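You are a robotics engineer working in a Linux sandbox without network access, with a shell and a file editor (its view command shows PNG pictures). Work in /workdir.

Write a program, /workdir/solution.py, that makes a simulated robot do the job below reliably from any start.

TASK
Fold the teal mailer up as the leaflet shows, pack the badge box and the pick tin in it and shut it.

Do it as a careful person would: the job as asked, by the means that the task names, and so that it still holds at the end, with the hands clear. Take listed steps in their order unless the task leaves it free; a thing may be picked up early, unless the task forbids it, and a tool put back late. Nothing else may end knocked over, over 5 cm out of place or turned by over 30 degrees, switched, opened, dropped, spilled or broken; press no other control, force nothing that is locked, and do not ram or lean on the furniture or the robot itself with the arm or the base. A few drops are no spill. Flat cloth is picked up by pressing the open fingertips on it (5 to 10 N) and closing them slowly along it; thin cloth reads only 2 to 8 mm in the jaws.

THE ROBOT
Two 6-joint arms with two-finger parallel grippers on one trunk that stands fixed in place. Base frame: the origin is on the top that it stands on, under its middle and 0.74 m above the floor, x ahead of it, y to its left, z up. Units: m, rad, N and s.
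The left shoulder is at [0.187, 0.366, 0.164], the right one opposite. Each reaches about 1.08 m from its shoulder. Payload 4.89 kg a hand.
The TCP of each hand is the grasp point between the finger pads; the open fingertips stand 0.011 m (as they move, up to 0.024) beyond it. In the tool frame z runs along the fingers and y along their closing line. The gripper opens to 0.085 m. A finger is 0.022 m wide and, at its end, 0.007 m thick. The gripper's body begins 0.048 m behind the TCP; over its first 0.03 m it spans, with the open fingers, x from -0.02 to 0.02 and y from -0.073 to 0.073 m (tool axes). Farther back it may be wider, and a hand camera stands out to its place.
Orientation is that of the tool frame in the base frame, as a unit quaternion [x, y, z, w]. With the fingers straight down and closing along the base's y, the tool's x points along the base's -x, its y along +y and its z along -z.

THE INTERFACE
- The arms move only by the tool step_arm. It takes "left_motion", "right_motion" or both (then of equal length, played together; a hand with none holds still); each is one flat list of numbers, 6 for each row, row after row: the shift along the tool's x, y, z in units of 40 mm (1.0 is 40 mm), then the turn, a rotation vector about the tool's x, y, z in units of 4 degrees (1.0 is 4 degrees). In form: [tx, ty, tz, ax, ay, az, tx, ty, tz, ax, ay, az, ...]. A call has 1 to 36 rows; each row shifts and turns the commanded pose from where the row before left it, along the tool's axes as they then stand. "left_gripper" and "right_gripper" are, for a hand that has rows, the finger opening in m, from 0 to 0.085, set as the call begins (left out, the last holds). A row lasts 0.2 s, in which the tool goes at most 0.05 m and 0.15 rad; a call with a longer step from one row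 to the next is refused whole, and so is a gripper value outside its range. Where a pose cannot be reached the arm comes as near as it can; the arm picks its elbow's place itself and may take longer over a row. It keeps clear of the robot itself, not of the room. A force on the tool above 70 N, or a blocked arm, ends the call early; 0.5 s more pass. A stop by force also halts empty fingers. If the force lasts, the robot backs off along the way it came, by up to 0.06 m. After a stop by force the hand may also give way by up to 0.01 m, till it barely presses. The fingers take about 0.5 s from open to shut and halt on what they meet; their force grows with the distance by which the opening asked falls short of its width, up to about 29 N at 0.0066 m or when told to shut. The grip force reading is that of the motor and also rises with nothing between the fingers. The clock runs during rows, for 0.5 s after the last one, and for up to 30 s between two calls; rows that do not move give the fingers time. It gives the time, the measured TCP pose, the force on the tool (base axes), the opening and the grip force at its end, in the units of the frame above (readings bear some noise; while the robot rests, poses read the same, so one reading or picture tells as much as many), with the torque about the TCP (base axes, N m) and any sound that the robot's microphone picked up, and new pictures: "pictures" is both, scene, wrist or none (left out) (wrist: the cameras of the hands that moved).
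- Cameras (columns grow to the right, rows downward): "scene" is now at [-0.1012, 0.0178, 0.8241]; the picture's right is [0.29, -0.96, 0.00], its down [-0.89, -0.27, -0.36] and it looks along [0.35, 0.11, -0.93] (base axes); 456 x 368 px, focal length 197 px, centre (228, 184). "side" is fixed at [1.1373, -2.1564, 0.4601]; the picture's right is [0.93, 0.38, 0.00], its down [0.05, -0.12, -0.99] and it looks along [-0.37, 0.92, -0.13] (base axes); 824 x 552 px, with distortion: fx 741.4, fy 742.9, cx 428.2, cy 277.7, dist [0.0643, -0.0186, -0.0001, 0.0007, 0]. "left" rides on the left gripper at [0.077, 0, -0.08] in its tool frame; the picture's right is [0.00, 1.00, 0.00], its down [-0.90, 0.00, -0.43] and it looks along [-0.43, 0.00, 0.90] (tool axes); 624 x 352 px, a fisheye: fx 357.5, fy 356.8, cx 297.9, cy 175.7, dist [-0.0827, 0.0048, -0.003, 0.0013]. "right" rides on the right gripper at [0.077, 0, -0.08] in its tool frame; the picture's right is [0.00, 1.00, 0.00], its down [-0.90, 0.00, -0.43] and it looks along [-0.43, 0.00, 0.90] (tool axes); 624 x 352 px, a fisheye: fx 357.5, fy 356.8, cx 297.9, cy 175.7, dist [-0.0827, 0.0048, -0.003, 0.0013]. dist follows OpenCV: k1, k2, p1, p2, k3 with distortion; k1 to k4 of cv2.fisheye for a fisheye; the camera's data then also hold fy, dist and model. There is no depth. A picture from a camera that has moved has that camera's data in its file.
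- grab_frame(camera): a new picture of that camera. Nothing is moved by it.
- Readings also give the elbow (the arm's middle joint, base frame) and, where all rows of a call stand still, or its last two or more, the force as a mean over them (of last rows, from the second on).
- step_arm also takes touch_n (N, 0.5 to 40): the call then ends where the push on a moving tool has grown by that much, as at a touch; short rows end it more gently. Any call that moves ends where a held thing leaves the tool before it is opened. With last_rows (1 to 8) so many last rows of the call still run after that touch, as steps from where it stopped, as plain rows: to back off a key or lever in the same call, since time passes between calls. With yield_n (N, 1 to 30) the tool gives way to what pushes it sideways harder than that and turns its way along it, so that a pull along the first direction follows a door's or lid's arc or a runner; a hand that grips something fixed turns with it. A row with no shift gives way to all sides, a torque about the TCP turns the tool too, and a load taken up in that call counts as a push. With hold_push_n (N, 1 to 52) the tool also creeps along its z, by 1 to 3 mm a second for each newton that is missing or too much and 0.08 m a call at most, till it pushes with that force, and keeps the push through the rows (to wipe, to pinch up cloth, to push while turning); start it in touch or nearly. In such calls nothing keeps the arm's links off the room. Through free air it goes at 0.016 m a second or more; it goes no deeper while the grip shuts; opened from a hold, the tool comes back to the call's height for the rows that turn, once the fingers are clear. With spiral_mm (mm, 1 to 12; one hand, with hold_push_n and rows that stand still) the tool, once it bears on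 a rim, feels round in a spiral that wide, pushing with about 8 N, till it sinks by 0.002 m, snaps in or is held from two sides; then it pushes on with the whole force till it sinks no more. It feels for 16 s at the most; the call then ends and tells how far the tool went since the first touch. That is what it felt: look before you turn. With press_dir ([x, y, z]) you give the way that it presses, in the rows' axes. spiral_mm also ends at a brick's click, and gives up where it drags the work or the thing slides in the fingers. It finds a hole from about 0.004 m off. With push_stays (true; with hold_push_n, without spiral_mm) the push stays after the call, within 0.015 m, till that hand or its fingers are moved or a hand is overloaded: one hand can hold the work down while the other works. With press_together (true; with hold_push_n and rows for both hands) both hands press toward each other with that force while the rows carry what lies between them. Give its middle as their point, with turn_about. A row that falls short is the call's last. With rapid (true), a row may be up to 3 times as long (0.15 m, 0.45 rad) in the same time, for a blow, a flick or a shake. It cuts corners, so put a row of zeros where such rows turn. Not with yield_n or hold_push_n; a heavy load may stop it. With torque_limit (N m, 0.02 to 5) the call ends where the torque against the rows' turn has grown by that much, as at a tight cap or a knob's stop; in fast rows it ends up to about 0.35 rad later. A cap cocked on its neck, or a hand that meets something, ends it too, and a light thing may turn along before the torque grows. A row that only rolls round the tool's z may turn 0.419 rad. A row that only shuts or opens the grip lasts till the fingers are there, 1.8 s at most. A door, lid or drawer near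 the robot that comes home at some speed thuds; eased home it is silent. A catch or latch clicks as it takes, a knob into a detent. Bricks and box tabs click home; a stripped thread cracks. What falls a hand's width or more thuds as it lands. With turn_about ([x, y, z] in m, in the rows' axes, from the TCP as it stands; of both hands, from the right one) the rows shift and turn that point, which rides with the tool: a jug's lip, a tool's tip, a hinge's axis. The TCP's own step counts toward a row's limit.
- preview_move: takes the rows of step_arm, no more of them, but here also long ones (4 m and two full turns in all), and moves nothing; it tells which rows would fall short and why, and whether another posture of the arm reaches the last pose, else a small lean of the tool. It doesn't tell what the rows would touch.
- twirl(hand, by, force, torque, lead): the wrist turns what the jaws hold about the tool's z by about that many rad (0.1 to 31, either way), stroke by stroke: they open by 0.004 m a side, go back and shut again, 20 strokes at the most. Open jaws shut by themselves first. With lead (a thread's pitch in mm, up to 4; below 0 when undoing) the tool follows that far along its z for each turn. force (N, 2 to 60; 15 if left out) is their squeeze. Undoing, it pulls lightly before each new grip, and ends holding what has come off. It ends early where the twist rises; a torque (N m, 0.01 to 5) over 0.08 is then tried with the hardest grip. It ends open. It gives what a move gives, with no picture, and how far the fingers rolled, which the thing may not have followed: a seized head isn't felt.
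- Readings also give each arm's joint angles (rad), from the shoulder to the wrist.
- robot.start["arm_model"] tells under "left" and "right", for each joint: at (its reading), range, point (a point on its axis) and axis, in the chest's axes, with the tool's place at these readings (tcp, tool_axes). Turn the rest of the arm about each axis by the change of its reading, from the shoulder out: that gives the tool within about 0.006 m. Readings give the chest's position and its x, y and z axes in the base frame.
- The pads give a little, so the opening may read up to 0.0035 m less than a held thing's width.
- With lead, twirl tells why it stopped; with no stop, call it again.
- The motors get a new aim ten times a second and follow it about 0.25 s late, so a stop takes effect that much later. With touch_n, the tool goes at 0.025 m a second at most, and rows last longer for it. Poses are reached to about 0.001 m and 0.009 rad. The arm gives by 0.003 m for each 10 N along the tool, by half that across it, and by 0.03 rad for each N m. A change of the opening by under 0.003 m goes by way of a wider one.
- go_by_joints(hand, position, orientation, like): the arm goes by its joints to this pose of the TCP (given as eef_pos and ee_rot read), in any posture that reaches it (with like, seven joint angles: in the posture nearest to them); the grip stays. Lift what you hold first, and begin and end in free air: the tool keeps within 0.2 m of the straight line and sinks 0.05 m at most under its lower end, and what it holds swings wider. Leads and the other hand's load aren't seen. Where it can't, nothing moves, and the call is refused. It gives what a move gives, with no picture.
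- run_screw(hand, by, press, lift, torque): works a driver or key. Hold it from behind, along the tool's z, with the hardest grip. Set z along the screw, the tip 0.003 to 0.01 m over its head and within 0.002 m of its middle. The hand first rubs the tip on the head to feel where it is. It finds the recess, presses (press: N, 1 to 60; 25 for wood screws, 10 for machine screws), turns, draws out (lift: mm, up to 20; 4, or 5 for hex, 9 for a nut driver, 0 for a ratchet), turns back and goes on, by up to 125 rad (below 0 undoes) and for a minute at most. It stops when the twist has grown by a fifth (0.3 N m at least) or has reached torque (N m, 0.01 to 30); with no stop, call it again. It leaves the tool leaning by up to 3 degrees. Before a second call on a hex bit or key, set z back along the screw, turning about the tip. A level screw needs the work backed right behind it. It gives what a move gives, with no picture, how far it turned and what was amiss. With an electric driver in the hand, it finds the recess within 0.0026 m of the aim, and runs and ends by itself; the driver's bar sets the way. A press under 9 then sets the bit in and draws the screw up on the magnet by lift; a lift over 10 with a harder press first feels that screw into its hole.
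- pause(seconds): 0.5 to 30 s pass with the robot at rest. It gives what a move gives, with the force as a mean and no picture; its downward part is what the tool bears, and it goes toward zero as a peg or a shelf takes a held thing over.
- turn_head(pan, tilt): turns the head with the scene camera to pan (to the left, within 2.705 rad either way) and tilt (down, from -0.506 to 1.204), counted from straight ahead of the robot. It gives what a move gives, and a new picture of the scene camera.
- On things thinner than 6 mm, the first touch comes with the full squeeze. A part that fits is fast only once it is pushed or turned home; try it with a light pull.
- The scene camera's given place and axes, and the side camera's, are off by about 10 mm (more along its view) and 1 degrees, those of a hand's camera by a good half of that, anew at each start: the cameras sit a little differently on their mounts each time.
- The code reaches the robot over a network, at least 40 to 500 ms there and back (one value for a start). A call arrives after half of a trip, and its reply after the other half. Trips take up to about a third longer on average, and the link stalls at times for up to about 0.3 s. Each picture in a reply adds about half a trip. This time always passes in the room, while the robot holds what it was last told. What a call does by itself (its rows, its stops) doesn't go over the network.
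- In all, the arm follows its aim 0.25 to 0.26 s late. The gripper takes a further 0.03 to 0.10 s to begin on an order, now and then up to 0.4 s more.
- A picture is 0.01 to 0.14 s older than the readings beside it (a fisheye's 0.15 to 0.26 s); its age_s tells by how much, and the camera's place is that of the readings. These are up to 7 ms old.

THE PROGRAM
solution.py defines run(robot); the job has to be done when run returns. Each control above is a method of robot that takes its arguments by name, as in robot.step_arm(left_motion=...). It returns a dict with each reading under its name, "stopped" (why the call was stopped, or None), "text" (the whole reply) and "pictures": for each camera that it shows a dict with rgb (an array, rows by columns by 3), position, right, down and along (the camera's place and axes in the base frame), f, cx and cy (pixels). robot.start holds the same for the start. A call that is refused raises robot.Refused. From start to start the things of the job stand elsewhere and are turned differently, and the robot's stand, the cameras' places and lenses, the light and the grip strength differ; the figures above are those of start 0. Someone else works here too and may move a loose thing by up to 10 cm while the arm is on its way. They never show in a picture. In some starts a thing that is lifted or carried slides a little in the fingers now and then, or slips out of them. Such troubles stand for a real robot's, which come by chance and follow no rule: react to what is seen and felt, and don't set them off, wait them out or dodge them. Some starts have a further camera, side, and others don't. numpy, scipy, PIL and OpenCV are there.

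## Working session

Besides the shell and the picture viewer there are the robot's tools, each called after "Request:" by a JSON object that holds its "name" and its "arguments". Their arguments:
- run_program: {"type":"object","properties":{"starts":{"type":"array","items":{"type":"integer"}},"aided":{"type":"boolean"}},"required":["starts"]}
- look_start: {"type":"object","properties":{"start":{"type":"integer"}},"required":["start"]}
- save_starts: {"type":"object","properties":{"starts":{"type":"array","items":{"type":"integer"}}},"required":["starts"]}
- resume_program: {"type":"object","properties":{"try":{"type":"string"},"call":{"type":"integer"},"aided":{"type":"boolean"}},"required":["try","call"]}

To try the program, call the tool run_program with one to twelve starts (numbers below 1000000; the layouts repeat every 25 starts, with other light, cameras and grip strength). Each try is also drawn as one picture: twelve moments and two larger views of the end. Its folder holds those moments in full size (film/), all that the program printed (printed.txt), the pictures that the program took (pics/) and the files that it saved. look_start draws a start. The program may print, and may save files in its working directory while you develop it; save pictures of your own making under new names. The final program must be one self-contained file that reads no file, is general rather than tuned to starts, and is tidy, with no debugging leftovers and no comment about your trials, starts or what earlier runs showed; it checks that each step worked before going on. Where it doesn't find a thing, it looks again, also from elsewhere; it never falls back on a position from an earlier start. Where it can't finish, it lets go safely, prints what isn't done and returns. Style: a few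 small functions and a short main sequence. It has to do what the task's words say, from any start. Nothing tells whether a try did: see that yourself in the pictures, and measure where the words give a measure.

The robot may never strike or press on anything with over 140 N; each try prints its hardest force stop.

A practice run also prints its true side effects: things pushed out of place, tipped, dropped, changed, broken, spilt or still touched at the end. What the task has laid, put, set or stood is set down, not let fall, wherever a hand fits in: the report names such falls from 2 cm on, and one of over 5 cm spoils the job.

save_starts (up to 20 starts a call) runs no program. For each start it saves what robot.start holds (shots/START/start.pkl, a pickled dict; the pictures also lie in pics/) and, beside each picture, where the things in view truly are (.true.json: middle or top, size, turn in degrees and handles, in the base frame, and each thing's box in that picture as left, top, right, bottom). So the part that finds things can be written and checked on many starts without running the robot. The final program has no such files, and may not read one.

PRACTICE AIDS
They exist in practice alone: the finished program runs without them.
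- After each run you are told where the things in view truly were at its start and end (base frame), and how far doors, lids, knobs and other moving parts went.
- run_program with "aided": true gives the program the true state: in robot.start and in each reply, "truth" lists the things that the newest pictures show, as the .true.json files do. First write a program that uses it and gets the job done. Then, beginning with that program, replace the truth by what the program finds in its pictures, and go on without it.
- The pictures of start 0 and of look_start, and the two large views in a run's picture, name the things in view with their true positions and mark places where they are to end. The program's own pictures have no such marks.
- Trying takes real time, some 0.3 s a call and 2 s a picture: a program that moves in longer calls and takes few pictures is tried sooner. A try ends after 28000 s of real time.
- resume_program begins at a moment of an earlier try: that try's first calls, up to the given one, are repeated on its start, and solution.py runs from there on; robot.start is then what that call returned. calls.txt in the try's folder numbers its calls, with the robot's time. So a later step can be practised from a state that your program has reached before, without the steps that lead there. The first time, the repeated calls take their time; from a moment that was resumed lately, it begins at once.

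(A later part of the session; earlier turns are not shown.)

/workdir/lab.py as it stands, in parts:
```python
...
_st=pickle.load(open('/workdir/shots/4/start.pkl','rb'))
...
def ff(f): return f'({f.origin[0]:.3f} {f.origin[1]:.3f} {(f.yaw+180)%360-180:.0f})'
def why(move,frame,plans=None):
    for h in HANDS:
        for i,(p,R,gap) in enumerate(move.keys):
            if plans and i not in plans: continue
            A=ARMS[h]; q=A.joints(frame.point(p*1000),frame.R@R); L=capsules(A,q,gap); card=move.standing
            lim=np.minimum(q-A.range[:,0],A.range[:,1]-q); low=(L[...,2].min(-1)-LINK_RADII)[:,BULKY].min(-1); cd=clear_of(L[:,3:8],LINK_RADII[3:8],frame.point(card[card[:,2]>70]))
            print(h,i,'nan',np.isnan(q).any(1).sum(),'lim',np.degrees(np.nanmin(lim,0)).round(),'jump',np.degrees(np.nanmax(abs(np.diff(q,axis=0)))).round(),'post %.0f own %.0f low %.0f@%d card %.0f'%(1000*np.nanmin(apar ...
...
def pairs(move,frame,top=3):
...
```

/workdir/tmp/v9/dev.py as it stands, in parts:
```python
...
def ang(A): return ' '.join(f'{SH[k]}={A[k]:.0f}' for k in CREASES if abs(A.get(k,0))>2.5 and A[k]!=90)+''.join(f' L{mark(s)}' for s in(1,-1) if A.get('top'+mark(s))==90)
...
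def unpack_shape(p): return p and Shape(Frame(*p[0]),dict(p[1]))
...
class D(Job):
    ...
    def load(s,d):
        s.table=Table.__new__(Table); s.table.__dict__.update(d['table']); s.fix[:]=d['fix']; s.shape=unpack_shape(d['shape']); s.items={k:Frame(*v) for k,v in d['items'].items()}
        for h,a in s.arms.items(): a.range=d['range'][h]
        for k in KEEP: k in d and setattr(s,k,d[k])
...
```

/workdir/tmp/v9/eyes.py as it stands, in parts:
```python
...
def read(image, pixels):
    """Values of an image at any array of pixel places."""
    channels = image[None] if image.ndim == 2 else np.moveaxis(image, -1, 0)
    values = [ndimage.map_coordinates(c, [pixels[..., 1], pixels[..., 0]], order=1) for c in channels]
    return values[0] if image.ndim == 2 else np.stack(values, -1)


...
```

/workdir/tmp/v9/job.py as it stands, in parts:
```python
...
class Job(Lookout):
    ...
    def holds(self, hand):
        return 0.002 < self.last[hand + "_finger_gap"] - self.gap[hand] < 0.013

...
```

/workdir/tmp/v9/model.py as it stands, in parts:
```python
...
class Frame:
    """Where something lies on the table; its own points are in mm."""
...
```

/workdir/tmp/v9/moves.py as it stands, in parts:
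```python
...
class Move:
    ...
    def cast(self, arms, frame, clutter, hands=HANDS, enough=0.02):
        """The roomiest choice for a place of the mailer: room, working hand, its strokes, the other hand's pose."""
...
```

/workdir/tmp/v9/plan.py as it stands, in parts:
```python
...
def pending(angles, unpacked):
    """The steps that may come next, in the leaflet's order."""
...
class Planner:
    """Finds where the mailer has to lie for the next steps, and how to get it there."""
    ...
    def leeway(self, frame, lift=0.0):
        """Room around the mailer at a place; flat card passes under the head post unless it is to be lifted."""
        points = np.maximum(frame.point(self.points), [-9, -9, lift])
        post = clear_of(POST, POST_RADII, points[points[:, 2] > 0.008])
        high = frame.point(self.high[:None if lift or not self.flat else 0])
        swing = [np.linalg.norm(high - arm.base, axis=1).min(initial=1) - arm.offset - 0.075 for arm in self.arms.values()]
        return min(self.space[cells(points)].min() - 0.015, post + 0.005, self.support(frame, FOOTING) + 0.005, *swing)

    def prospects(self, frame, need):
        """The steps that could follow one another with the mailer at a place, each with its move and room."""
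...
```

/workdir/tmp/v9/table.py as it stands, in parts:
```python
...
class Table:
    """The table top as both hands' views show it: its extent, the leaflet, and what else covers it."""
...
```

```bash
cd /workdir; sed -n "/=== call 206$/,/=== call 254/p" runs/085_start3019/log.txt; head -12 runs/085_start3011/printed.txt | cut -c1-330; sed -n "/=== call 291$/,/=== call 386/p" runs/085_start3011/log.txt | cut -c1-200;  sed -n "/=== call 521$/,/=== call/p" runs/085_start3011/log.txt | cut -c1-300; sed -n "/=== call 180$/,/=== call 222/p" runs/085_start3018/log.txt | cut -c1-200
```

```text
=== call 206
r44
  plan 1 ('(-25 5 10)', '(0.6 0.7 0.4)', '(-0.54 0.00)')
  216 - l (-25 4 14) g0 F(1 0 0)   
  217 - l (-26 5 7) g0 F(0 -2 40)   
  218 0 r (92 -94 19) g0 F(0 1 -0)  H43/26 
    stopped: stopped in row 18 (left hand): the force on the tool passed its limit at 70 N (the readings are from after the stop); the commanded pose is now the me
  219 1 r! (75 -21 27) g0 F(1 -0 0) F=105 eF+=2  M(-9 19 15 0)
[the right hand stopped: stopped in row 18 (left hand): the force on the tool passed its limit at 70 N (the rea]
-> 96% (26) err(-0.5 1.6 -0.5) eF+-1/2
  fit 4.4s true F=88 B=75 tuck=12 eF-=-12 eB-=-11
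  now (0.450 0.015 11) F=86 B=74 tuck=13 eB+=82 eF-=-12 eB-=-12 t=547 cpu=6
=== call 228
r32
  plan 0 ('(-50 5 10)', '(-0.6 0.7 -0.4)', '(-0.54 0.00)')
  241 - l (-51 4 15) g0 F(-0 -0 -0) F=88  M(0 -2 1 0)
  242 - l (-50 5 7) g0 F(1 -3 38)   M(0 -2 1 0)
  243 0 r (101 -86 21) g0 F(-1 -1 -0)  H42/27 M(0 -2 1 0)
  244 1 r (47 -30 22) g0 F(-0 1 1) F=77 eF+=167 H44/27 M(0 3 3 0)
  245 2 r (109 -16 92) g0 F(-1 -0 -0) eF+=89 w+=1 H44/27 M(0 3 3 0)
-> 90% (13) err(-0.6 1.1 -0.3) eF+85/89
  fit 4.2s true F=77 B=75 tuck=11 eF+=89 eB+=85 eF-=-12
  now (0.449 0.019 14) F=75 B=74 tuck=12 eF+=85 eB+=82 eF-=-10 eB-=-12 t=608 cpu=5
=== call 254
survey 10 (0.066 -0.153 -84) err(4.4 7.6 -0.5) leaflet (0.550 -0.150 -96) badge(0.175 0.283 135) pick (0.249 -0.600 74) pan (-170 170) (-170 170) | cal 8 err(0.5 -0.1 -0.1) (98 98 91 98 98 99 96 98)
54 slide r10 -> 97% () err(0.4 -0.8 -0.0) (0.171 -0.157 -16)
73 tuck l57 [the left hand stopped: stopped in row 6 (left hand): the force on the tool changed by as much as was asked; th] -> 99% (64) err(-0.1 -0.7 -0.1) tuck=14
104 tuck l57 -> 99% (64) err(-0.3 -0.8 -0.1) tuck=48
131 slide l41 -> 98% () err(-0.1 -0.8 -0.0) (0.213 -0.106 6)
149 B l28 [the left hand stopped: stopped in row 2 (left hand): the force on the tool changed by as much as was asked; th] -> 98% (3) err(0.0 -0.9 -0.1) tuck=45
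175 B l27 -> 95% (0) err(-0.1 -0.8 0.2) B=87 tuck=12 eB+=-14 eB-=-15
207 F r30 -> 86% (45) err(-0.0 -0.8 -0.1) eF+-8/-11 eF--1/-11 F=86 eF+=-8
245 eB+ l16 -> 90% (19) err(-0.2 -1.0 -0.1) eB+=78
269 eF+ l14 -> 94% (9) err(-0.8 -0.3 -0.2) eF+=89
291 slide r50 -> 92% () err(1.5 0.3 0.1) (0.299 -0.080 -95)
309 eB- l24 -> 88% (21) err(1.4 -0.0 -0.0) eF--6/-12 F121/73 eB-=80
=== call 291
r50
  plan 0 None
  300 0 r (28 -63 43) g37 F(-0 0 -0)   
  301 1 r (28 -63 43) g3 F(0 -0 0) F=90  M(1 -11 0 0)
  302 2 r (32 2 45) g3 F(1 0 2)   M(89 20 -101 1)
  303 3 r (32 3 114) g30 F(0 -0 -0) F=88  M(90 20 -101 0)
-> 92% () err(1.5 0.3 0.1)
  fit 3.3s true F=88 B=78 tuck=11 eF+=88 eB+=81 eF-=-11
  now (0.299 -0.080 -95) F=86 B=77 tuck=12 eF+=87 eB+=79 eF-=-10 eB-=-13 t=758 cpu=17
=== call 309
l24
  plan 0 ('(50 -15 3)', '(1.0 0.0 0.0)', '(-0.00 -0.00)')
  318 - r (49 -15 7) g0 F(1 0 -0)   
  319 - r (51 -15 2) g0 F(1 -4 45)   
  320 0 l (-95 92 20) g0 F(0 0 -0)  H44/26 
  321 1 l (-47 39 21) g0 F(-0 -0 1) B=73 eB-=158 F=74 H44/26 
  322 2 l (-135 0 74) g0 F(-1 0 -1) eB-=84 H44/26 
-> 88% (21) err(1.4 -0.0 -0.0) eF--6/-12 F121/73
  fit 4.9s true F=73 B=74 tuck=11 eF+=88 eB+=81 eF-=-12
  now (0.298 -0.081 -95) F=121 B=73 tuck=11 eF+=87 eB+=79 eF-=-6 eB-=80 t=801 cpu=6
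=== call 330
l37
  plan 0 ('(25 5 7)', '(0.7 -0.7 -0.3)', '(0.36 -0.00)')
  339 - r (24 5 12) g0 F(-0 0 1)   M(-2 -0 0 0)
  340 - r (25 5 5) g0 F(-2 -2 41) eB+=63  M(-2 -0 0 0)
  341 0 l! (-103 -77 52) g0 F(-2 -1 4)  H42/28 M(-2 -0 0 0)
[the left hand stopped: stopped in row 3 (left hand): the force on the tool changed by as much as was asked; th]
-> 89% (7) err(1.4 0.5 -0.0) eB+75/63 eF-82/-12
  fit 4.3s true F=72 B=75 tuck=11 eF+=88 eB+=63 eF-=-12
  now (0.297 -0.082 -95) F=71 B=75 tuck=11 eF+=87 eB+=75 eF-=82 eB-=80 t=838 cpu=5
=== call 350
l13
  plan 0 ('(45 5 7)', '(0.7 -0.7 -0.4)', '(0.25 -0.25)')
  360 - r (44 5 10) g0 F(-0 0 1)   M(-2 -1 0 0)
  361 - r (45 6 6) g0 F(-3 -2 40)   M(-2 -1 0 0)
  362 0 l (-45 102 244) g0 F(0 1 -0) B=88 H42/28 M(-2 -1 0 0)
  363 1 l (-60 -74 45) g0 F(0 0 0) F=79 H41/28 
  364 2 l (-60 -61 44) g0 F(-1 -2 -0) F=91 H41/28 
  365 3 l (-59 -89 95) g0 F(1 -0 1) F=88 H42/28 
  368 4 l (-223 -0 5) g0 F(1 1 1)  H42/28 
  369 5 l (-223 0 2) g0 F(-0 0 -0)  H41/28 
  370 6 l (-222 -0 1) g0 F(1 1 0)  H41/28 
  371 7 l! (-218 -0 1) g0 F(-1 -1 -0)  H41/28 
  372 8 l (-217 0 1) g0 F(-15 0 0)  H41/28 
  373 9 l (-186 0 53) g0 F(-4 -2 4) i-=51 t-=12 H41/28 
  374 10 l (-229 -1 37) g0 F(-1 1 -0) i-=21 t-=-1 H42/28 
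  375 11 l (-225 0 4) g0 F(0 0 0)  H41/28 
  376 12 l (-189 -1 37) g0 F(-1 0 -0) i-=35 o-=9 t-=7 H42/28 
  377 13 l! (-168 -1 25) g0 F(-2 0 0) i-=40 o-=11 t-=9 H41/28 
[the left hand stopped: stopped in row 2 (left hand): the force on the tool changed by as much as was asked; th]
-> 94% (17 2 53) err(1.2 -0.0 0.0) eF-82/-11 i-45/21
  fit 7.3s true F=83 B=87 tuck=12 eF+=88 eB+=63 eF-=-11 i-=21
  now (0.296 -0.083 -95) F=83 B=87 tuck=14 eF+=86 eB+=63 eF-=70 eB-=80 o-=5 t-=-19 i-=45 t=909 cpu=8
=== call 386
=== call 521
r13
  plan 0 ('(-45 5 7)', '(-0.7 -0.7 -0.4)', '(-0.25 -0.25)')
  532 - l (-45 6 11) g0 F(0 0 -1)   
  533 - l (-45 4 6) g0 F(6 3 42)   
  534 0 r (45 100 245) g0 F(0 -1 1) B=88 lid=2 H42/28 
    text: right hand out of reach, approached as far as the arm can: row 7 (row 7: the arm would meet the other arm; short by 0.012 m and 0.017 rad)
  535 1 r (60 -81 252) g0 F(-0 1 -0)  H43/28 
[the right hand stopped: fell short]
-> 91% (27 1 54) err(0.5 1.4 0.3) i-44/21 t--19/-0
  fit 7.3s true F=77 B=87 tuck=12 eF+=89 eF-=83 eB-=75 o-=6 i-=21
  now (0.328 0.076 -130) F=75 B=88 tuck=14 eF+=70 eB+=84 o+=-6 t+=-15 i+=32 eF-=81 eB-=77 o-=5 t-=-19 i-=44 t=1294 cpu=8
=== call 544
=== call 180
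l39
  plan 2 ('(50 5 4)', '(1.0 -0.0 0.0)', '(-0.00 -0.21)')
  190 - r (49 4 8) g0 F(-1 0 -0)   
  191 - r (49 5 2) g0 F(4 -1 40) F=84  
  192 0 l! (-102 90 31) g0 F(-1 1 -1)  H42/26 
[the left hand stopped: stopped in row 3 (left hand): the force on the tool changed by as much as was asked; th]
-> 96% (24) err(-0.5 1.0 -0.0)
  fit 5.1s true F=84 B=87 tuck=11 eF+=-11 eF-=-11 eB-=-12
  now (0.202 -0.073 -138) F=84 B=87 tuck=11 eF+=-10 eB+=-12 eF-=-11 eB-=-13 t=421 cpu=6
=== call 201
l39
  plan 2 ('(50 5 4)', '(1.0 -0.0 0.0)', '(-0.00 -0.21)')
  210 - r (50 4 8) g0 F(-0 0 0)   
  211 - r (50 6 2) g0 F(4 -1 41)   
  212 0 l (-95 89 20) g0 F(-4 1 2) B=91 w-=5 H44/26 
  213 1 l (-47 32 21) g0 F(0 -0 0) B=76 eB-=157 w-=2 H44/26 
  214 2 l (-134 -3 77) g0 F(-1 0 -0) eB-=82 H44/26 
-> 95% (19) err(-0.1 0.8 -0.1)
  fit 4.9s true F=84 B=76 tuck=11 eF+=-11 eF-=-11 eB-=82
  now (0.202 -0.073 -138) F=84 B=76 tuck=11 eF+=-10 eB+=-12 eF-=-11 eB-=80 t=460 cpu=6
=== call 222
```

```bash
cd /workdir; cat eyes.py table.py; cat mock.py; cat tmp/m3.py; cat tmp/m2.py
```

```text
CAMERA, GAZE = np.array([0.077, 0, -0.08]), unit([-0.32, 0, 0.95])


def viewpoint(target, azimuth, lean, distance):
    """The pose in which a hand's camera sees a point from a side, clear of the fingers."""
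    side = heading(X, azimuth, Y)
    R = attitude(side, lean * side)
    return target - R @ (distance * GAZE + CAMERA), R


class View:
    """A hand camera's picture. fix corrects the camera's place (mm) and axes (degrees); links hide parts of it."""

    def __init__(self, picture, fix, links, radii):
        self.picture, self.fix = picture, fix
        self.rgb = cv2.GaussianBlur(picture["rgb"].astype(np.float32), (0, 0), 0.7)
        red, green, blue = cv2.split(self.rgb)
        self.greener = green - red
        self.teal = np.clip((green - red - np.maximum(0, blue - green)) / (green + 10), -0.2, 0.7)
        hidden, (eye, axes) = np.zeros(red.shape, np.uint8), self.camera()
        for (a, b), radius in zip(links, radii):
            line = np.linspace(a, b, int(np.linalg.norm(b - a) / radius * 3) + 2)
            for pixel, way in zip(self.project(line), line - eye):
                if way @ axes[:, 2] > max(radius, 0.4 * np.linalg.norm(way)):
                    size = picture["f"] * (radius + 0.004) / np.linalg.norm(way)
                    cv2.circle(hidden, np.int32(pixel).tolist(), int(1.1 * size) + 2, 1, -1)
        self.open = np.float32(1 - hidden)
        self.card = (np.float32(self.teal > 0.25) - 0.5) * self.open

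    def camera(self):
        axes = np.column_stack([self.picture[key] for key in ("right", "down", "along")])
        return self.picture["position"] + axes @ self.fix[:3] / 1000, axes @ turned(self.fix[3:], 1)

    def project(self, points):
        lens, (eye, axes) = self.picture, self.camera()
        q = (points - eye) @ axes
        off = np.hypot(q[..., :1], q[..., 1:2]) + 1e-12
        angle = np.minimum(np.arctan2(off, q[..., 2:]), 1.25)
        scale = angle * np.polyval([*lens["dist"][3::-1], 1], angle ** 2) / off
        return q[..., :2] * scale * [lens["f"], lens["fy"]] + [lens["cx"], lens["cy"]]

    def sees(self, pixels):
        return read(self.open, pixels) > 0.99


def read(image, pixels):
    """Values of an image at any array of pixel places."""
    channels = image[None] if image.ndim == 2 else np.moveaxis(image, -1, 0)
    values = [ndimage.map_coordinates(c, [pixels[..., 1], pixels[..., 0]], order=1) for c in channels]
    return values[0] if image.ndim == 2 else np.stack(values, -1)


def chart():
    """A map of the flat blank with each panel's number, in half millimetres, and points along the panels' edges."""
    numbers, edges = np.full((1200, 1200), -1, np.int16), []
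    for number, (*_, outline) in enumerate(PANELS.values()):
        corners = np.array(outline, np.float32)
        cv2.fillPoly(numbers, [np.int32(corners[:, ::-1] * 32 + 9600)], number, shift=4)
        for a, b in zip(corners, np.roll(corners, -1, 0)):
            count = int(np.linalg.norm(b - a) / 7 + 0.5)
            out = np.sign(cv2.contourArea(corners, True)) * unit([b[1] - a[1], a[0] - b[0]])
            edges += [(number, *(a + (b - a) * (i + 0.5) / count), *out) for i in range(count)]
    edges = np.array(edges)
    beyond = np.int32((edges[:, 1:3] + 0.9 * edges[:, 3:]) * 2 + 600.5)
    return numbers, np.int32(edges[:, 0]), edges[:, 1:3], edges[:, 3:], numbers[tuple(beyond.T)] < 0


NUMBERS, EDGE_PANEL, EDGE_POINT, EDGE_OUT, EDGE_CUT = chart()


class Shape:
    """The mailer as it lies and is folded, for comparing with pictures."""

    def __init__(self, frame, angles):
        self.frame, self.angles = frame, angles
        R, t = (np.array(v) for v in zip(*placed(angles).values()))
        self.R, self.t = frame.R @ R, frame.point(t)

    def faces(self, eye):
        """The origins of those faces of the panels that are turned to the eye."""
        return self.t + 0.0015 * self.R[:, :, 2] * np.sign(dot(eye - self.t, self.R[:, :, 2]))[:, None]

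    def edges(self, eye):
        return self.faces(eye)[EDGE_PANEL] + np.einsum("nij,nj->ni", self.R[EDGE_PANEL, :, :2], EDGE_POINT) / 1000

    def depths(self, eye, points):
        """How far from the eye the ray to each point meets each panel."""
        start = np.einsum("pi,pij->pj", eye - self.faces(eye), self.R)[:, None]
        rays = unit(points - eye) @ self.R
        far = -start[..., 2] / (rays[..., 2] + 1e-12)
        cell = np.int32(np.clip((start + far[..., None] * rays)[..., :2] * 2000 + 600.5, 0, 1199))
        return np.where((NUMBERS[cell[..., 0], cell[..., 1]] == np.arange(len(PANELS))[:, None]) & (far > 0), far, 9)

    def outline(self, view):
        """The edge points at which teal should end in a view: their numbers, pixels and outward directions,
        and for a bare cut edge in front of more card, how many pixels further out teal should be back."""
        eye, R = view.camera()[0], self.R[EDGE_PANEL, :, :2]
        points, out = self.edges(eye), np.einsum("nij,nj->ni", R, EDGE_OUT)
        ray, far = unit(points - eye), np.linalg.norm(points - eye, axis=1)
        side = unit(np.cross(ray, np.einsum("nij,nj->ni", R, EDGE_OUT[:, ::-1] * [-1, 1])))
        pixel = far / view.picture["f"]
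        side *= (pixel * np.sign(dot(side, out)))[:, None]
        within, beyond = self.depths(eye, points - 2.5 * side), self.depths(eye, points + 2 * side).min(0)
        cut, pixels = -0.003 * dot(ray, out) / pixel, view.project(points)
        cut_shows = EDGE_CUT & (cut > 1.5) & (beyond > far)
        shown = np.flatnonzero((within.argmin(0) == EDGE_PANEL) & (within.min(0) < 9)
                               & ((beyond == 9) | cut_shows) & view.sees(pixels))
        resumes = np.where(beyond < 9, cut + 2.5, -1.5)
        return shown, pixels[shown], unit(view.project(points + side) - pixels + 1e-9)[shown], resumes[shown]

    def matches(self, view, reach):
        """For each outline point, how many pixels further out teal really ends, and how clearly (0 to 1)."""
        shown, pixels, out, resumes = self.outline(view)
        steps = np.arange(-reach - 1.5, reach + 1.6, 0.5)
        line = pixels[:, None] + steps[:, None] * out[:, None]
        teal, greener = read(view.teal, line), read(view.greener, line)
        drop = np.maximum(teal[:, :-6] - teal[:, 6:], 0) * (teal[:, :-6] > 0.2) * view.sees(line[:, 6:])
        drop *= read(view.teal, line[:, 3:-3] + (resumes[:, None] * out)[:, None]) > 0.2
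        best = (drop * (1 - 0.5 * (steps[3:-3] / reach) ** 2)).argmax(1)
        weight = np.maximum(greener[:, :-6] - greener[:, 6:], 1e-3) ** 3 * (abs(np.arange(drop.shape[1]) - best[:, None]) <= 4)
        offset = weight @ steps[3:-3] / weight.sum(1)
        clear = np.clip((drop[np.arange(len(best)), best] - 0.12) / 0.18, 0, 1)
        telling = (resumes < 0) | (clear > 0)
        return tuple(values[telling] for values in (shown, pixels + offset[:, None] * out, out, clear))

    def agreement(self, views, reach=1.5):
        """For each outline point in the views, whether teal ends there."""
        return np.concatenate([self.matches(view, reach)[3] for view in views])

    def cover(self, view):
        """Half of how many more teal pixels than others the shape covers in a view."""
        inside = np.zeros(view.card.shape, np.uint8)
        for R, t, (*_, outline) in zip(self.R, self.t, PANELS.values()):
            cv2.fillPoly(inside, [np.int32(16 * view.project(t + outline @ R[:, :2].T / 1000))], 1, shift=4)
        return view.card[inside > 0].sum()

    def score(self, views):
        return (self.agreement(views) - 0.5).sum() + sum(map(self.cover, views)) / 25

    def shows_in(self, views, share, reach=1.5):
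        agreement = self.agreement(views, reach)
        return len(agreement) > 30 and agreement.mean() > share

    def stays_in(self, views):
        """Whether the views show the mailer where this shape has it."""
        new = self.refined(views, unsure(self.angles))
        corners = [(x, y, 0) for x in (-83, 83) for y in (-52, 52)]
        return new.shows_in(views, 0.45, 5) and np.abs(new.frame.point(corners) - self.frame.point(corners)).max() < 0.0055

    def refined(self, views, creases=(), fix=np.zeros(0), reaches=(12, 8, 5, 3, 3, 2)):
        """The nearest shape whose edges lie on those in the views; a camera's fix is adjusted in place."""
        def shape(x):
            fix[:] = x[3 + len(creases):]
            return Shape(Frame(x[0] / 1000, x[1] / 1000, x[2]), self.angles | dict(zip(creases, x[3:].tolist())))

        def misses(x):
            new = shape(x)
            return np.concatenate([dot(view.project(new.edges(view.camera()[0])[shown]) - goal, out)
                                   for view, (shown, goal, out, _) in zip(views, found)])

        x = np.r_[self.frame.origin[:2] * 1000, self.frame.yaw, [self.angles.get(name, 0) for name in creases], fix]
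        prior = np.r_[x[:len(x) - len(fix)], 0 * fix]
        firm = np.r_[[30] * 3, [4] * len(creases), np.resize([3] * 3 + [0.3] * 3, len(fix))] ** -2.0
        for reach in reaches:
            found = [shape(x).matches(view, reach) for view in views]
            clear, miss, step = np.concatenate([f[3] for f in found]), misses(x), 0 * x
            slope = np.column_stack([misses(x + d) - miss for d in np.eye(len(x)) * 0.02]) / 0.02
            for spread in np.linspace(reach / 2, max(reach / 4, 0.7), 5):
                weighted = slope.T * clear / (1 + ((miss + slope @ step) / spread) ** 2) ** 2
                step = -np.linalg.solve(weighted @ slope + np.diag(firm), weighted @ miss + firm * (x - prior))
            x = x + step
        return shape(x)

    def scanned(self, views, crease, values):
        shapes = (Shape(self.frame, self.angles | {crease: a}) for a in values)
        return max(shapes, key=lambda new: new.score(views) - 0.03 * abs(new.angles[crease] - self.angles[crease]))

    def evidence(self, views, panel):
        """How many points on a panel's edges the views bear out."""
        found = [self.matches(view, 1.5) for view in views]
        return sum(clear[EDGE_PANEL[shown] == list(PANELS).index(panel)].sum() for shown, _, _, clear in found)

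    def sought(self, views, shifts, turns):
        """The shape moved to where it covers most teal, among so many shifts (m) and turns (degrees)."""
        points, best = surface(self.angles)[::2], (-np.inf, None)
        middle = self.frame.point(points.mean(0) * [1, 1, 0])
        shifts = np.array(list(itertools.product(shifts, shifts, [0])))
        images = [cv2.GaussianBlur(view.card, (0, 0), 3) for view in views]
        for yaw in self.frame.yaw + turns:
            spun = Frame(0, 0, yaw).point(points)
            origins = middle - spun.mean(0) * [1, 1, 0] + shifts
            cover = sum(read(image, view.project(spun + origins[:, None])).sum(1) for view, image in zip(views, images))
            if cover.max() > best[0]:
                best = cover.max(), Frame(*origins[cover.argmax(), :2], yaw)
        return Shape(best[1], self.angles)

    def fitted(self, views, changed):
        """The shape that the views show, given one near it and the creases that may stand anywhere."""
        walls, fits = [name for name in ("front", "back") if name in unsure(self.angles) and name not in changed], []
        for shape in (self, self.refined(views)):
            for crease in (*walls, *changed):
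                most = 184 - round(shape.angles["back"]) if crease == "lid" else 130
                shape = shape.scanned(views, crease, range(-11, most, 3))
            fits.append(shape.refined(views, unsure(shape.angles, changed), reaches=(8, 5, 3, 3, 2)))
        return max(fits, key=lambda new: new.score(views))
CELL, CORNER = 0.01, np.array([-0.4, -1.0, 0])
GRID = CORNER + CELL * np.moveaxis(np.mgrid[:140, :200, :1], 0, -1)[:, :, 0]
WOOD = (0.18, 0.31)
ITEMS = {"badge box": (92, 50, 17), "pick tin": (75, 46, 16)}


def tint(rgb):
    """Colour without brightness: how much redder than green, and greener than blue."""
    return -np.diff(np.log(rgb + 8), axis=-1)


def cells(points):
    index = np.int32(np.clip((points - CORNER) / CELL + 0.5, 0, np.array([*GRID.shape[:2], 1]) - 1))
    return index[..., 0], index[..., 1]


def votes(views, images, points):
    """For each point, the sum of what the views show there."""
    return sum(read(image, view.project(points)) for view, image in zip(views, images))


def table_masks(views):
    """For the views of one camera, where they show bare wood, and where paper (1) or something else (-1)."""
    tints = [tint(view.rgb) for view in views]
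    stand = GRID[(abs(GRID - [0.1, 0, 0]) < [0.13, 0.5, 1]).all(-1)]
    near = np.vstack([read(t, view.project(stand)) for view, t in zip(views, tints)])
    wood, bare, paper = np.median(np.vstack([WOOD, near[(abs(near - WOOD) < 0.12).all(-1)]]), 0), [], []
    for view, off in zip(views, tints - wood):
        bare.append(view.open * (abs(off) < [0.08, 0.12]).all(-1))
        pale = ((off < [-0.04, -0.13]) & (off > [-0.3, -0.45])).all(-1) & (view.rgb[..., 1] > 40)
        pale = cv2.morphologyEx(np.uint8(pale), cv2.MORPH_OPEN, np.ones((5, 5)))
        pale = cv2.morphologyEx(pale, cv2.MORPH_CLOSE, np.ones((35, 35)))
        drawn = cv2.blur(np.float32(pale & (view.teal > 0.04)) * view.open, (71, 71)) > 0.04
        worth = np.select([bare[-1] > 0, drawn & (view.rgb[..., 1] > 40), pale > 0], [-1, 1, 0.1], -0.7)
        paper.append(cv2.GaussianBlur(view.open * worth, (0, 0), 2))
    return bare, paper


def tent(along, across):
    """Points on the leaflet, which stands like a tent (mm)."""
    x, y = np.mgrid[-210:210:along * 1j, -1:1:across * 1j].reshape(2, -1)
    return np.column_stack([x, np.interp(y, (-1, 0, 1), (-88, 40, 96)), 265 * (1 - abs(y))])


def leaflet_in(views, paper, centres):
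    """Where the leaflet covers most paper in the views, given places where it may stand; or None."""
    small, points = [image[::4, ::4] for image in paper], tent(7, 7)

    def cover(place):
        outlines = [cv2.convexHull(np.int32(view.project(Frame(*place).point(points)) * 4)) for view in views]
        return sum(image[cv2.fillConvexPoly(np.zeros(image.shape, np.uint8), outline, 1, shift=4) > 0].sum()
                   for image, outline in zip(small, outlines))

    def climbed(place):
        for size in (1, 1, 1, 1, 0.5, 0.5, 0.5, 0.25, 0.25, 0.12):
            for step in np.diag([0.02, 0.02, 8]) * size:
                place = max((place, place + step, place - step), key=cover)
        return place

    if not len(centres):
        return None
    fits = lambda yaw: votes(views, paper, Frame(0, 0, yaw).point(points * 0.93) + centres[:, None]).sum(1)
    starts = sorted((np.r_[centres[fits(yaw).argmax(), :2], yaw] for yaw in range(0, 360, 15)), key=cover)
    best = max(map(climbed, starts[-4:]), key=cover)
    return Frame(*best) if cover(best) > 400 else None


class Table:
    """The table top as both hands' views show it: its extent, the leaflet, and what else covers it."""

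    def __init__(self, left, right):
        views, (bare, paper) = left + right, (a + b for a, b in zip(table_masks(left), table_masks(right)))
        wood = ndimage.binary_opening(votes(views, bare, GRID) > 0.5, iterations=2)
        card = votes(views, [view.open * (view.teal > 0.2) for view in views], GRID) > 0.1
        labels, _ = ndimage.label(ndimage.binary_closing(wood | card, iterations=2))
        corners = cv2.findNonZero(np.uint8(wood & (labels == np.bincount(labels[wood]).argmax())))
        top = cv2.fillConvexPoly(np.zeros(wood.shape, np.uint8), cv2.convexHull(corners), 1) > 0
        self.inset, self.rim, self.shown = ndimage.distance_transform_edt(top) * CELL, None, (views, bare)
        likely = top & (votes(views, paper, GRID + 0.13 * UP) > 0.1)
        self.leaflet = leaflet_in(views, paper, GRID[::3, ::3][likely[::3, ::3]])
        self.tall = self.leaflet.point(tent(13, 15)) if self.leaflet else np.zeros((0, 3))
        seen = votes(views, [view.open for view in views], GRID) > 0.9
        self.covered = ndimage.binary_opening((self.inset > 0.025) & seen & ~wood & ~card, iterations=2)
        teal = ndimage.uniform_filter(top * votes(views, [view.open * (view.teal > 0.25) for view in views], GRID), 25)
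        self.tealest = GRID[np.unravel_index(teal.argmax(), teal.shape)]

    def trace_rim(self):
        """Outline the top exactly, by where most views show wood; the cameras must be calibrated."""
        (views, bare), points = self.shown, np.vstack([GRID[self.inset > 0] + CELL * shift for shift in np.arange(-0.4, 0.5, 0.2)])
        points[:, 2] = 0
        sure = votes(views, bare, points) > 0.6 * votes(views, [view.open for view in views], points) + 0.1
        self.rim = cv2.convexHull(np.float32(points[sure, :2]))

    def forget(self, places):
        """Count the table as bare around some places."""
        for place in places:
            self.covered &= np.linalg.norm(GRID - place.origin, axis=-1) > 0.08

    def clutter(self, items):
        """Points on everything but the mailer, given where the items now lie."""
        points = [self.tall, GRID[::2, ::2][self.covered[::2, ::2]] + 0.03 * UP]
        for name, frame in items.items():
            length, width, height = ITEMS[name]
            points.append(frame.point(np.mgrid[-0.5:0.5:5j, -0.5:0.5:3j, 1:2].reshape(3, -1).T * [length, width, height]))
        return np.vstack(points)


def item_in(view, name, table, centre, radius, floor=0):
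    """Where an item lies, within a radius of a point, on something so many mm high; None unless it shows whole."""
    length, width, height = ITEMS[name]
    step, count = radius / 150, 150
    offsets = np.moveaxis(np.mgrid[-count:count + 1, -count:count + 1, :1], 0, -1)[:, :, 0]
    points = centre * [1, 1, 0] + offsets * step + UP * (floor + 0.7 * height) / 1000
    pixels = view.project(points)
    red, yellow = np.moveaxis(tint(read(view.rgb, pixels)), -1, 0)
    colour = (yellow > 0.65) & (red < 0.4) if name == "badge box" else (red > 0.62) & (yellow > -0.12)
    colour = ndimage.binary_closing(colour & (table.inset[cells(points)] > 0), iterations=int(0.005 / step) + 1)
    labels, _ = ndimage.label(colour)
    for number in 1 + np.flatnonzero(np.bincount(labels.ravel())[1:] * step ** 2 > 0.4e-6 * length * width):
        (row, column), size, angle = cv2.minAreaRect(np.float32(np.argwhere(labels == number)))
        extra = np.sort(size)[::-1] * step * 1000 - [length, width]
        if (extra > -8).all() and (extra < 22).all() and view.sees(pixels[labels == number]).mean() > 0.7:
            return Frame(*centre[:2] + (np.array([row, column]) - count) * step, angle + 90 * (size[0] < size[1]))
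    return None
# kinematic stand-in for the robot and perfect eyes, to test planning offline:  python mock.py 0 1 2 ...
exec(open('/workdir/lab.py').read())
import copy,sys,traceback,contextlib
LAY=pickle.load(open('/workdir/tmp/layouts.pkl','rb'))
class Mock:
    class Refused(Exception): pass
    def __init__(s,n=4):
        s.start=pickle.load(open(f'/workdir/shots/{n}/start.pkl','rb')); s.r=dict(s.start); s.t=0
    def pause(s,seconds): s.t+=seconds; return s.r
    def step_arm(s,**k):
        r=dict(s.r); r['stopped']=None; r['text']='heard: click, click' if k.get('hold_push_n')==35 else ''
        for h in HANDS:
            if h+'_motion' not in k: continue
            p=np.array(r[h+'_eef_pos']); R=Rotation.from_quat(r[h+'_ee_rot']).as_matrix()
            rows=np.reshape(k[h+'_motion'],(-1,6))
            for row in rows: p=p+R@row[:3]*0.04; R=R@Rotation.from_rotvec(row[3:]*np.radians(4)).as_matrix()
            r[h+'_eef_pos']=p; r[h+'_ee_rot']=Rotation.from_matrix(R).as_quat(); r[h+'_finger_gap']=k[h+'_gripper']; r[h+'_force']=[0,0,0]; r[h+'_elbow']=ARMS[h].chain(ARMS[h].joints(p,R))[0][3]
            s.t+=0.2*len(rows)+0.6
        if k.get('touch_n')==3: r['stopped']='touch'
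        s.r=r; return r
TABLES=pickle.load(open('/workdir/tmp/tables.pkl','rb'))
def fake_table(n):
    t=Table.__new__(Table); t.__dict__.update(TABLES[n]); return t
def item_in(view,name,table,centre,radius,floor=0): return view.items.get(name)
Shape.stays_in=lambda s,v:True; Shape.evidence=lambda s,v,n:99
class J(Job):
    def survey(s):
        T=LAY[s.n][1]; s.table=fake_table(s.n); fr=lambda t:Frame(*t['centre'][:2],t['yaw'])
        s.shape=Shape(fr(T['teal mailer']),dict(FLAT)); s.items={k:fr(T[k]) for k in ITEMS}; s.fence(s.table.tall)
    def calibrate(s):
        for azimuth, lean in ((45, -15), (135, 10), (90, -15), (0, 10))*s.looks:
            s.watch_from((azimuth, azimuth + 180),s.shape.frame.point((0, 50, 0)) + 0.08 * heading(X, azimuth + 6 * lean, Y), lean, 0.45)
    def view(s,h): return s
    def watch(s,*a): return Job.watch(s,*a) if s.looks else [s]
    def arrange(s,goals):
        t=time.process_time()
        try: Job.arrange(s,goals)
        except Stuck: s.log.append('@'+traceback.extract_stack()[-3].name); c=copy.copy(s); c.__dict__={k:v for k,v in s.__dict__.items() if not callable(v)}; pickle.dump((c,goals),open(f'/workdir/tmp/stuck{s.n}.pkl','wb')); raise
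        t=time.process_time()-t
        if t>5: s.log.append(f'[route {t:.0f}s]')
    def measure(s,views,guesses,changed):
        g=guesses[-1]; d=s.random.normal(0,1,3)*([0.004,0.004,1] if g.frame is not guesses[0].frame else [0.002,0.002,0.7]); A=dict(g.angles)
        if any('ear' in c for c in changed): A[changed[0].split()[0]]=75
        if A['lid']==16: A['lid']=3
        if A['lid']==92 and 'shut' not in s.done: A|={'lid':36,'tuck':68}
        s.shape=Shape(Frame(*(np.array(xyy(g.frame))+d)),A); return True
    def holds(s,h): return True
    def carry(s,name,hand,pick,put,goal):
        Job.carry(s,name,hand,pick,put,goal); s.items[name]=goal if abs(pick.plans[0][0].poses[0][1][1,0])<0.1 else Frame(*goal.origin[:2],goal.yaw+90); s.log.append(f'{name[:5]}:{hand[0]}'+('' if goal is s.shape.frame else ff(goal)))
    def recover(s,why):
        s.log.append(f'[STUCK {why}]')
        if sum('STUCK' in l for l in s.log)>1: raise Stuck('twice')
        with contextlib.redirect_stdout(None): Job.recover(s,'')
    def perform(s,move):
        c=move.cast(s.arms,s.shape.frame,s.table.clutter(s.items)); s.log.append(f'{c[1][0]}{c[0]*1000:.0f}'); Job.perform(s,move)
def one(n,looks=1,seed=0):
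    j=J(Mock(n)); j.n=n; j.log=[]; j.looks=looks; j.random=np.random.default_rng(seed); t0=time.process_time(); done=j.done
    try:
        j.survey(); j.log.append(ff(j.shape.frame)); j.calibrate()
        while pending(j.shape.angles,j.items) and len(done)<30:
            t=time.process_time(); done.append(j.advance()); t=time.process_time()-t
            j.log.append((done[-1].replace('front ear','eF').replace('back ear','eB') if done[-1]!='slide' else 'SLIDE'+ff(j.shape.frame))+(f'<{t:.0f}s>' if t>12 else '')+',')
        end='OK' if len(done)<30 else 'LOOP'
    except Stuck as e: end=f'FAIL {e} pending {pending(j.shape.angles,j.items)}'
    except Exception: end=traceback.format_exc()[-600:]
    print(n,end,f'slides {done.count("slide")} robot {j.robot.t:.0f} cpu {time.process_time()-t0:.0f} |',' '.join(j.log),flush=True); return j
if __name__=='__main__' and len(sys.argv)>1:
    for n in sys.argv[2:]: one(int(n),int(sys.argv[1]))
exec(open('/workdir/dev.py').read())
import sys
class L: measure=Job.measure
def bad(S,T):
    A=angles(T); f=fit_truth(T)
    return {SH[k]:(round(S.angles[k]),round(v)) for k,v in A.items() if k in loose(S.angles) and abs(v-S.angles[k])>7}, (np.linalg.norm(f.local(S.frame.origin)[:2]) if f else 0)
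for f in sorted(sum((glob.glob(a) for a in sys.argv[2:]),[]))[::int(sys.argv[1])]:
    d=pickle.load(open(f,'rb')); V=unpack_views(d['views']); G=[unpack_shape(g) for g in d['guesses']]; old=unpack_shape(d['shape'])
    if d['earlier']: continue
    l=L(); l.shape=G[-1]; t=time.process_time(); ok=l.measure(V,G,d['changed']); a,b=bad(old,d['truth']),bad(l.shape,d['truth'])
    print('DIFF' if set(a[0])!=set(b[0]) or not ok else 'same',f[5:],d['changed'][:1],ok,'%.0f%%'%(100*l.shape.agreement(V).mean()),'%.1f %.1f'%(a[1],b[1]),'old',a[0],'new',b[0],'%.0fs'%(time.process_time()-t),flush=True)
exec(open('/workdir/vt.py').read().split("if __name__")[0])
import sys
ims=[]
for f in sys.argv[1:]:
    d=load(f); V=d['V']; S=d['S']; T=Shape(S.frame,S.angles|{k:v for k,v in angles(d['truth']).items() if k in loose(S.angles)})
    print(ang(S.angles),S.score(V),S.agreement(V).mean(),len(S.agreement(V)),'|',ang(T.angles),T.score(V),T.agreement(V).mean(),len(T.agreement(V)))
    T=T.refined(V,['back','lid','tuck']); print('  refined truth',ang(T.angles),T.score(V),T.agreement(V).mean())
    ims+=[draw(v,S) for v in V]+[draw(v,T) for v in V]
sheet(ims)
```

```bash
cd /workdir; export OMP_NUM_THREADS=1 OPENBLAS_NUM_THREADS=1; cat > tmp/p1.py <<'E'
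exec(open('/workdir/dev.py').read())
import sys
def planner(f):
    d=pickle.load(open(f,'rb')); t=Table.__new__(Table); t.__dict__.update(d['table'])
    arms={h:Arm(d['model'][h],np.array(_st['chest position'])) for h in HANDS}
    for h,a in arms.items(): a.range=d['range'][h]
    S=unpack_shape(d['shape']); return Planner(arms,t,{k:Frame(*v) for k,v in d['items'].items()},S.frame,S.angles),d
if __name__=='__main__':
  for f in sys.argv[1:]:
    P,d=planner(f); print(f,ff(P.frame),ang(P.angles),d['setbacks'],pending(P.angles,P.items),'leeway',P.leeway(P.frame),P.leeway(P.frame,0.06))
    print(P.prospects(P.frame,0.0015))
    m=RECIPES[pending(P.angles,P.items)[0]][0][0](P.angles); print(len(m.holds.poses),m.cast(P.arms,P.frame,P.clutter)[:2]); why(m,P.frame); pairs(m,P.frame)
E
python tmp/p1.py runs/085_start3002/state0421.pkl runs/085_start3024/state0358.pkl runs/085_start3019/state0437.pkl
```

```text
runs/085_start3002/state0421.pkl (0.367 0.058 96) F=86 B=91 tuck=14 eF+=70 eB+=80 o+=3 t+=20 i+=8 eF-=81 eB-=77 1 ['front ear+'] leeway 0.03508922990442781 0.03508922990442781
{}
71 (0.0, None)
left 0 nan 0 lim [143.  85.  22. 121.  79. 145.] jump 16.0 post 187 own 133 low 93@1 card -9
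left 1 nan 0 lim [143.  85.  22. 121.  79.  99.] jump 16.0 post 187 own 133 low 93@1 card -10
left 2 nan 0 lim [143.  85.  22. 121.  79.  54.] jump 16.0 post 187 own 133 low 93@1 card -8
left 3 nan 0 lim [143.  85.  22. 121.  79.   9.] jump 17.0 post 187 own 133 low 93@1 card -9
right 0 nan 0 lim [116.  72.  62. 139.  72.  82.] jump 9.0 post 102 own 274 low 93@1 card -9
right 1 nan 0 lim [116.  72.  62. 138.  72.  37.] jump 9.0 post 102 own 274 low 93@1 card -10
right 2 nan 0 lim [116.  72.  62. 139.  72.  -5.] jump 358.0 post 102 own 274 low 93@1 card -8
right 3 nan 0 lim [116.  72.  62. 139.  72.  39.] jump 15.0 post 102 own 275 low 93@1 card -9
57 left 0 key 5 (52 -23 45) caps (8, 9) hold (-25 -15 10) (-0.6 -0.7 -0.4) (-0.54 0.00) 110
52 left 0 key 5 (52 -23 45) caps (9, 8) hold (-50 5 7) (-0.7 -0.7 -0.4) (-0.25 -0.25) 129
51 left 1 key 5 (48 -30 45) caps (8, 9) hold (-25 -15 10) (-0.6 -0.7 -0.4) (-0.54 0.00) 110
runs/085_start3024/state0358.pkl (0.240 0.015 57) F=87 B=88 tuck=15 eF+=70 eB+=82 o+=5 t+=10 i+=14 eF-=84 eB-=80 1 ['front ear+'] leeway 0.036144285678863526 0.036144285678863526
{}
85 (np.float64(0.0002549921340970901), 'left')
left 0 nan 0 lim [131.  87.  24. 121.  82. 120.] jump 15.0 post 146 own 141 low 93@1 card -0
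left 1 nan 0 lim [130.  87.  24. 121.  82.  75.] jump 15.0 post 145 own 142 low 93@1 card -1
left 2 nan 0 lim [130.  87.  24. 121.  82.  30.] jump 15.0 post 146 own 141 low 93@1 card 0
left 3 nan 0 lim [131.  87.  24. 121.  83.  -5.] jump 355.0 post 148 own 143 low 93@1 card 0
right 0 nan 0 lim [116.  84.  49. 141.  72.  43.] jump 10.0 post 123 own 246 low 93@1 card -0
right 1 nan 0 lim [116.  83.  48. 141.  72.  -2.] jump 10.0 post 124 own 243 low 93@1 card -1
right 2 nan 0 lim [116.  83.  49. 141.  72.  32.] jump 10.0 post 124 own 245 low 93@1 card 0
right 3 nan 0 lim [116.  83.  50. 141.  72.  77.] jump 14.0 post 123 own 248 low 93@1 card 0
37 left 1 key 5 (48 -30 45) caps (8, 9) hold (-50 5 5) (-0.7 -0.7 -0.2) (-0.15 -0.15) 69
37 left 0 key 5 (52 -23 45) caps (9, 8) hold (-50 5 5) (-0.7 -0.7 -0.2) (-0.15 -0.15) 69
37 left 0 key 5 (52 -23 45) caps (9, 8) hold (-25 -15 7) (-0.7 -0.7 -0.3) (-0.36 0.00) 52
runs/085_start3019/state0437.pkl (0.371 -0.012 76) F=84 B=88 tuck=15 eF+=70 eB+=82 o+=3 t+=-15 i+=44 L- 1 ['front ear+'] leeway 0.029721359549995795 0.029721359549995795
{}
71 (np.float64(0.0003035573730679822), 'left')
left 0 nan 0 lim [137.  96.  35. 124.  81. 134.] jump 13.0 post 181 own 195 low 93@1 card -0
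left 1 nan 0 lim [137.  95.  35. 124.  81.  89.] jump 13.0 post 181 own 196 low 93@1 card -1
left 2 nan 0 lim [137.  96.  35. 124.  81.  44.] jump 13.0 post 181 own 195 low 93@1 card 0
left 3 nan 0 lim [137.  96.  35. 124.  81.  -1.] jump 14.0 post 182 own 196 low 93@1 card 0
right 0 nan 0 lim [124.  78.  54. 138.  72.  69.] jump 10.0 post 138 own 260 low 93@1 card -0
right 1 nan 0 lim [124.  77.  54. 137.  72.  24.] jump 10.0 post 138 own 259 low 93@1 card -1
right 2 nan 0 lim [124.  77.  54. 138.  72.   7.] jump 10.0 post 138 own 260 low 93@1 card 0
right 3 nan 0 lim [124.  77.  55. 138.  72.  52.] jump 15.0 post 138 own 261 low 93@1 card 0
41 left 1 key 5 (48 -30 45) caps (8, 8) hold (-25 -15 7) (-0.9 0.0 -0.4) (-0.36 0.00) 86
37 left 0 key 5 (52 -24 45) caps (9, 8) hold (-25 -15 7) (-0.9 0.0 -0.4) (-0.36 0.00) 86
36 left 2 key 5 (51 -25 45) caps (9, 8) hold (-25 -15 7) (-0.9 0.0 -0.4) (-0.36 0.00) 86
```

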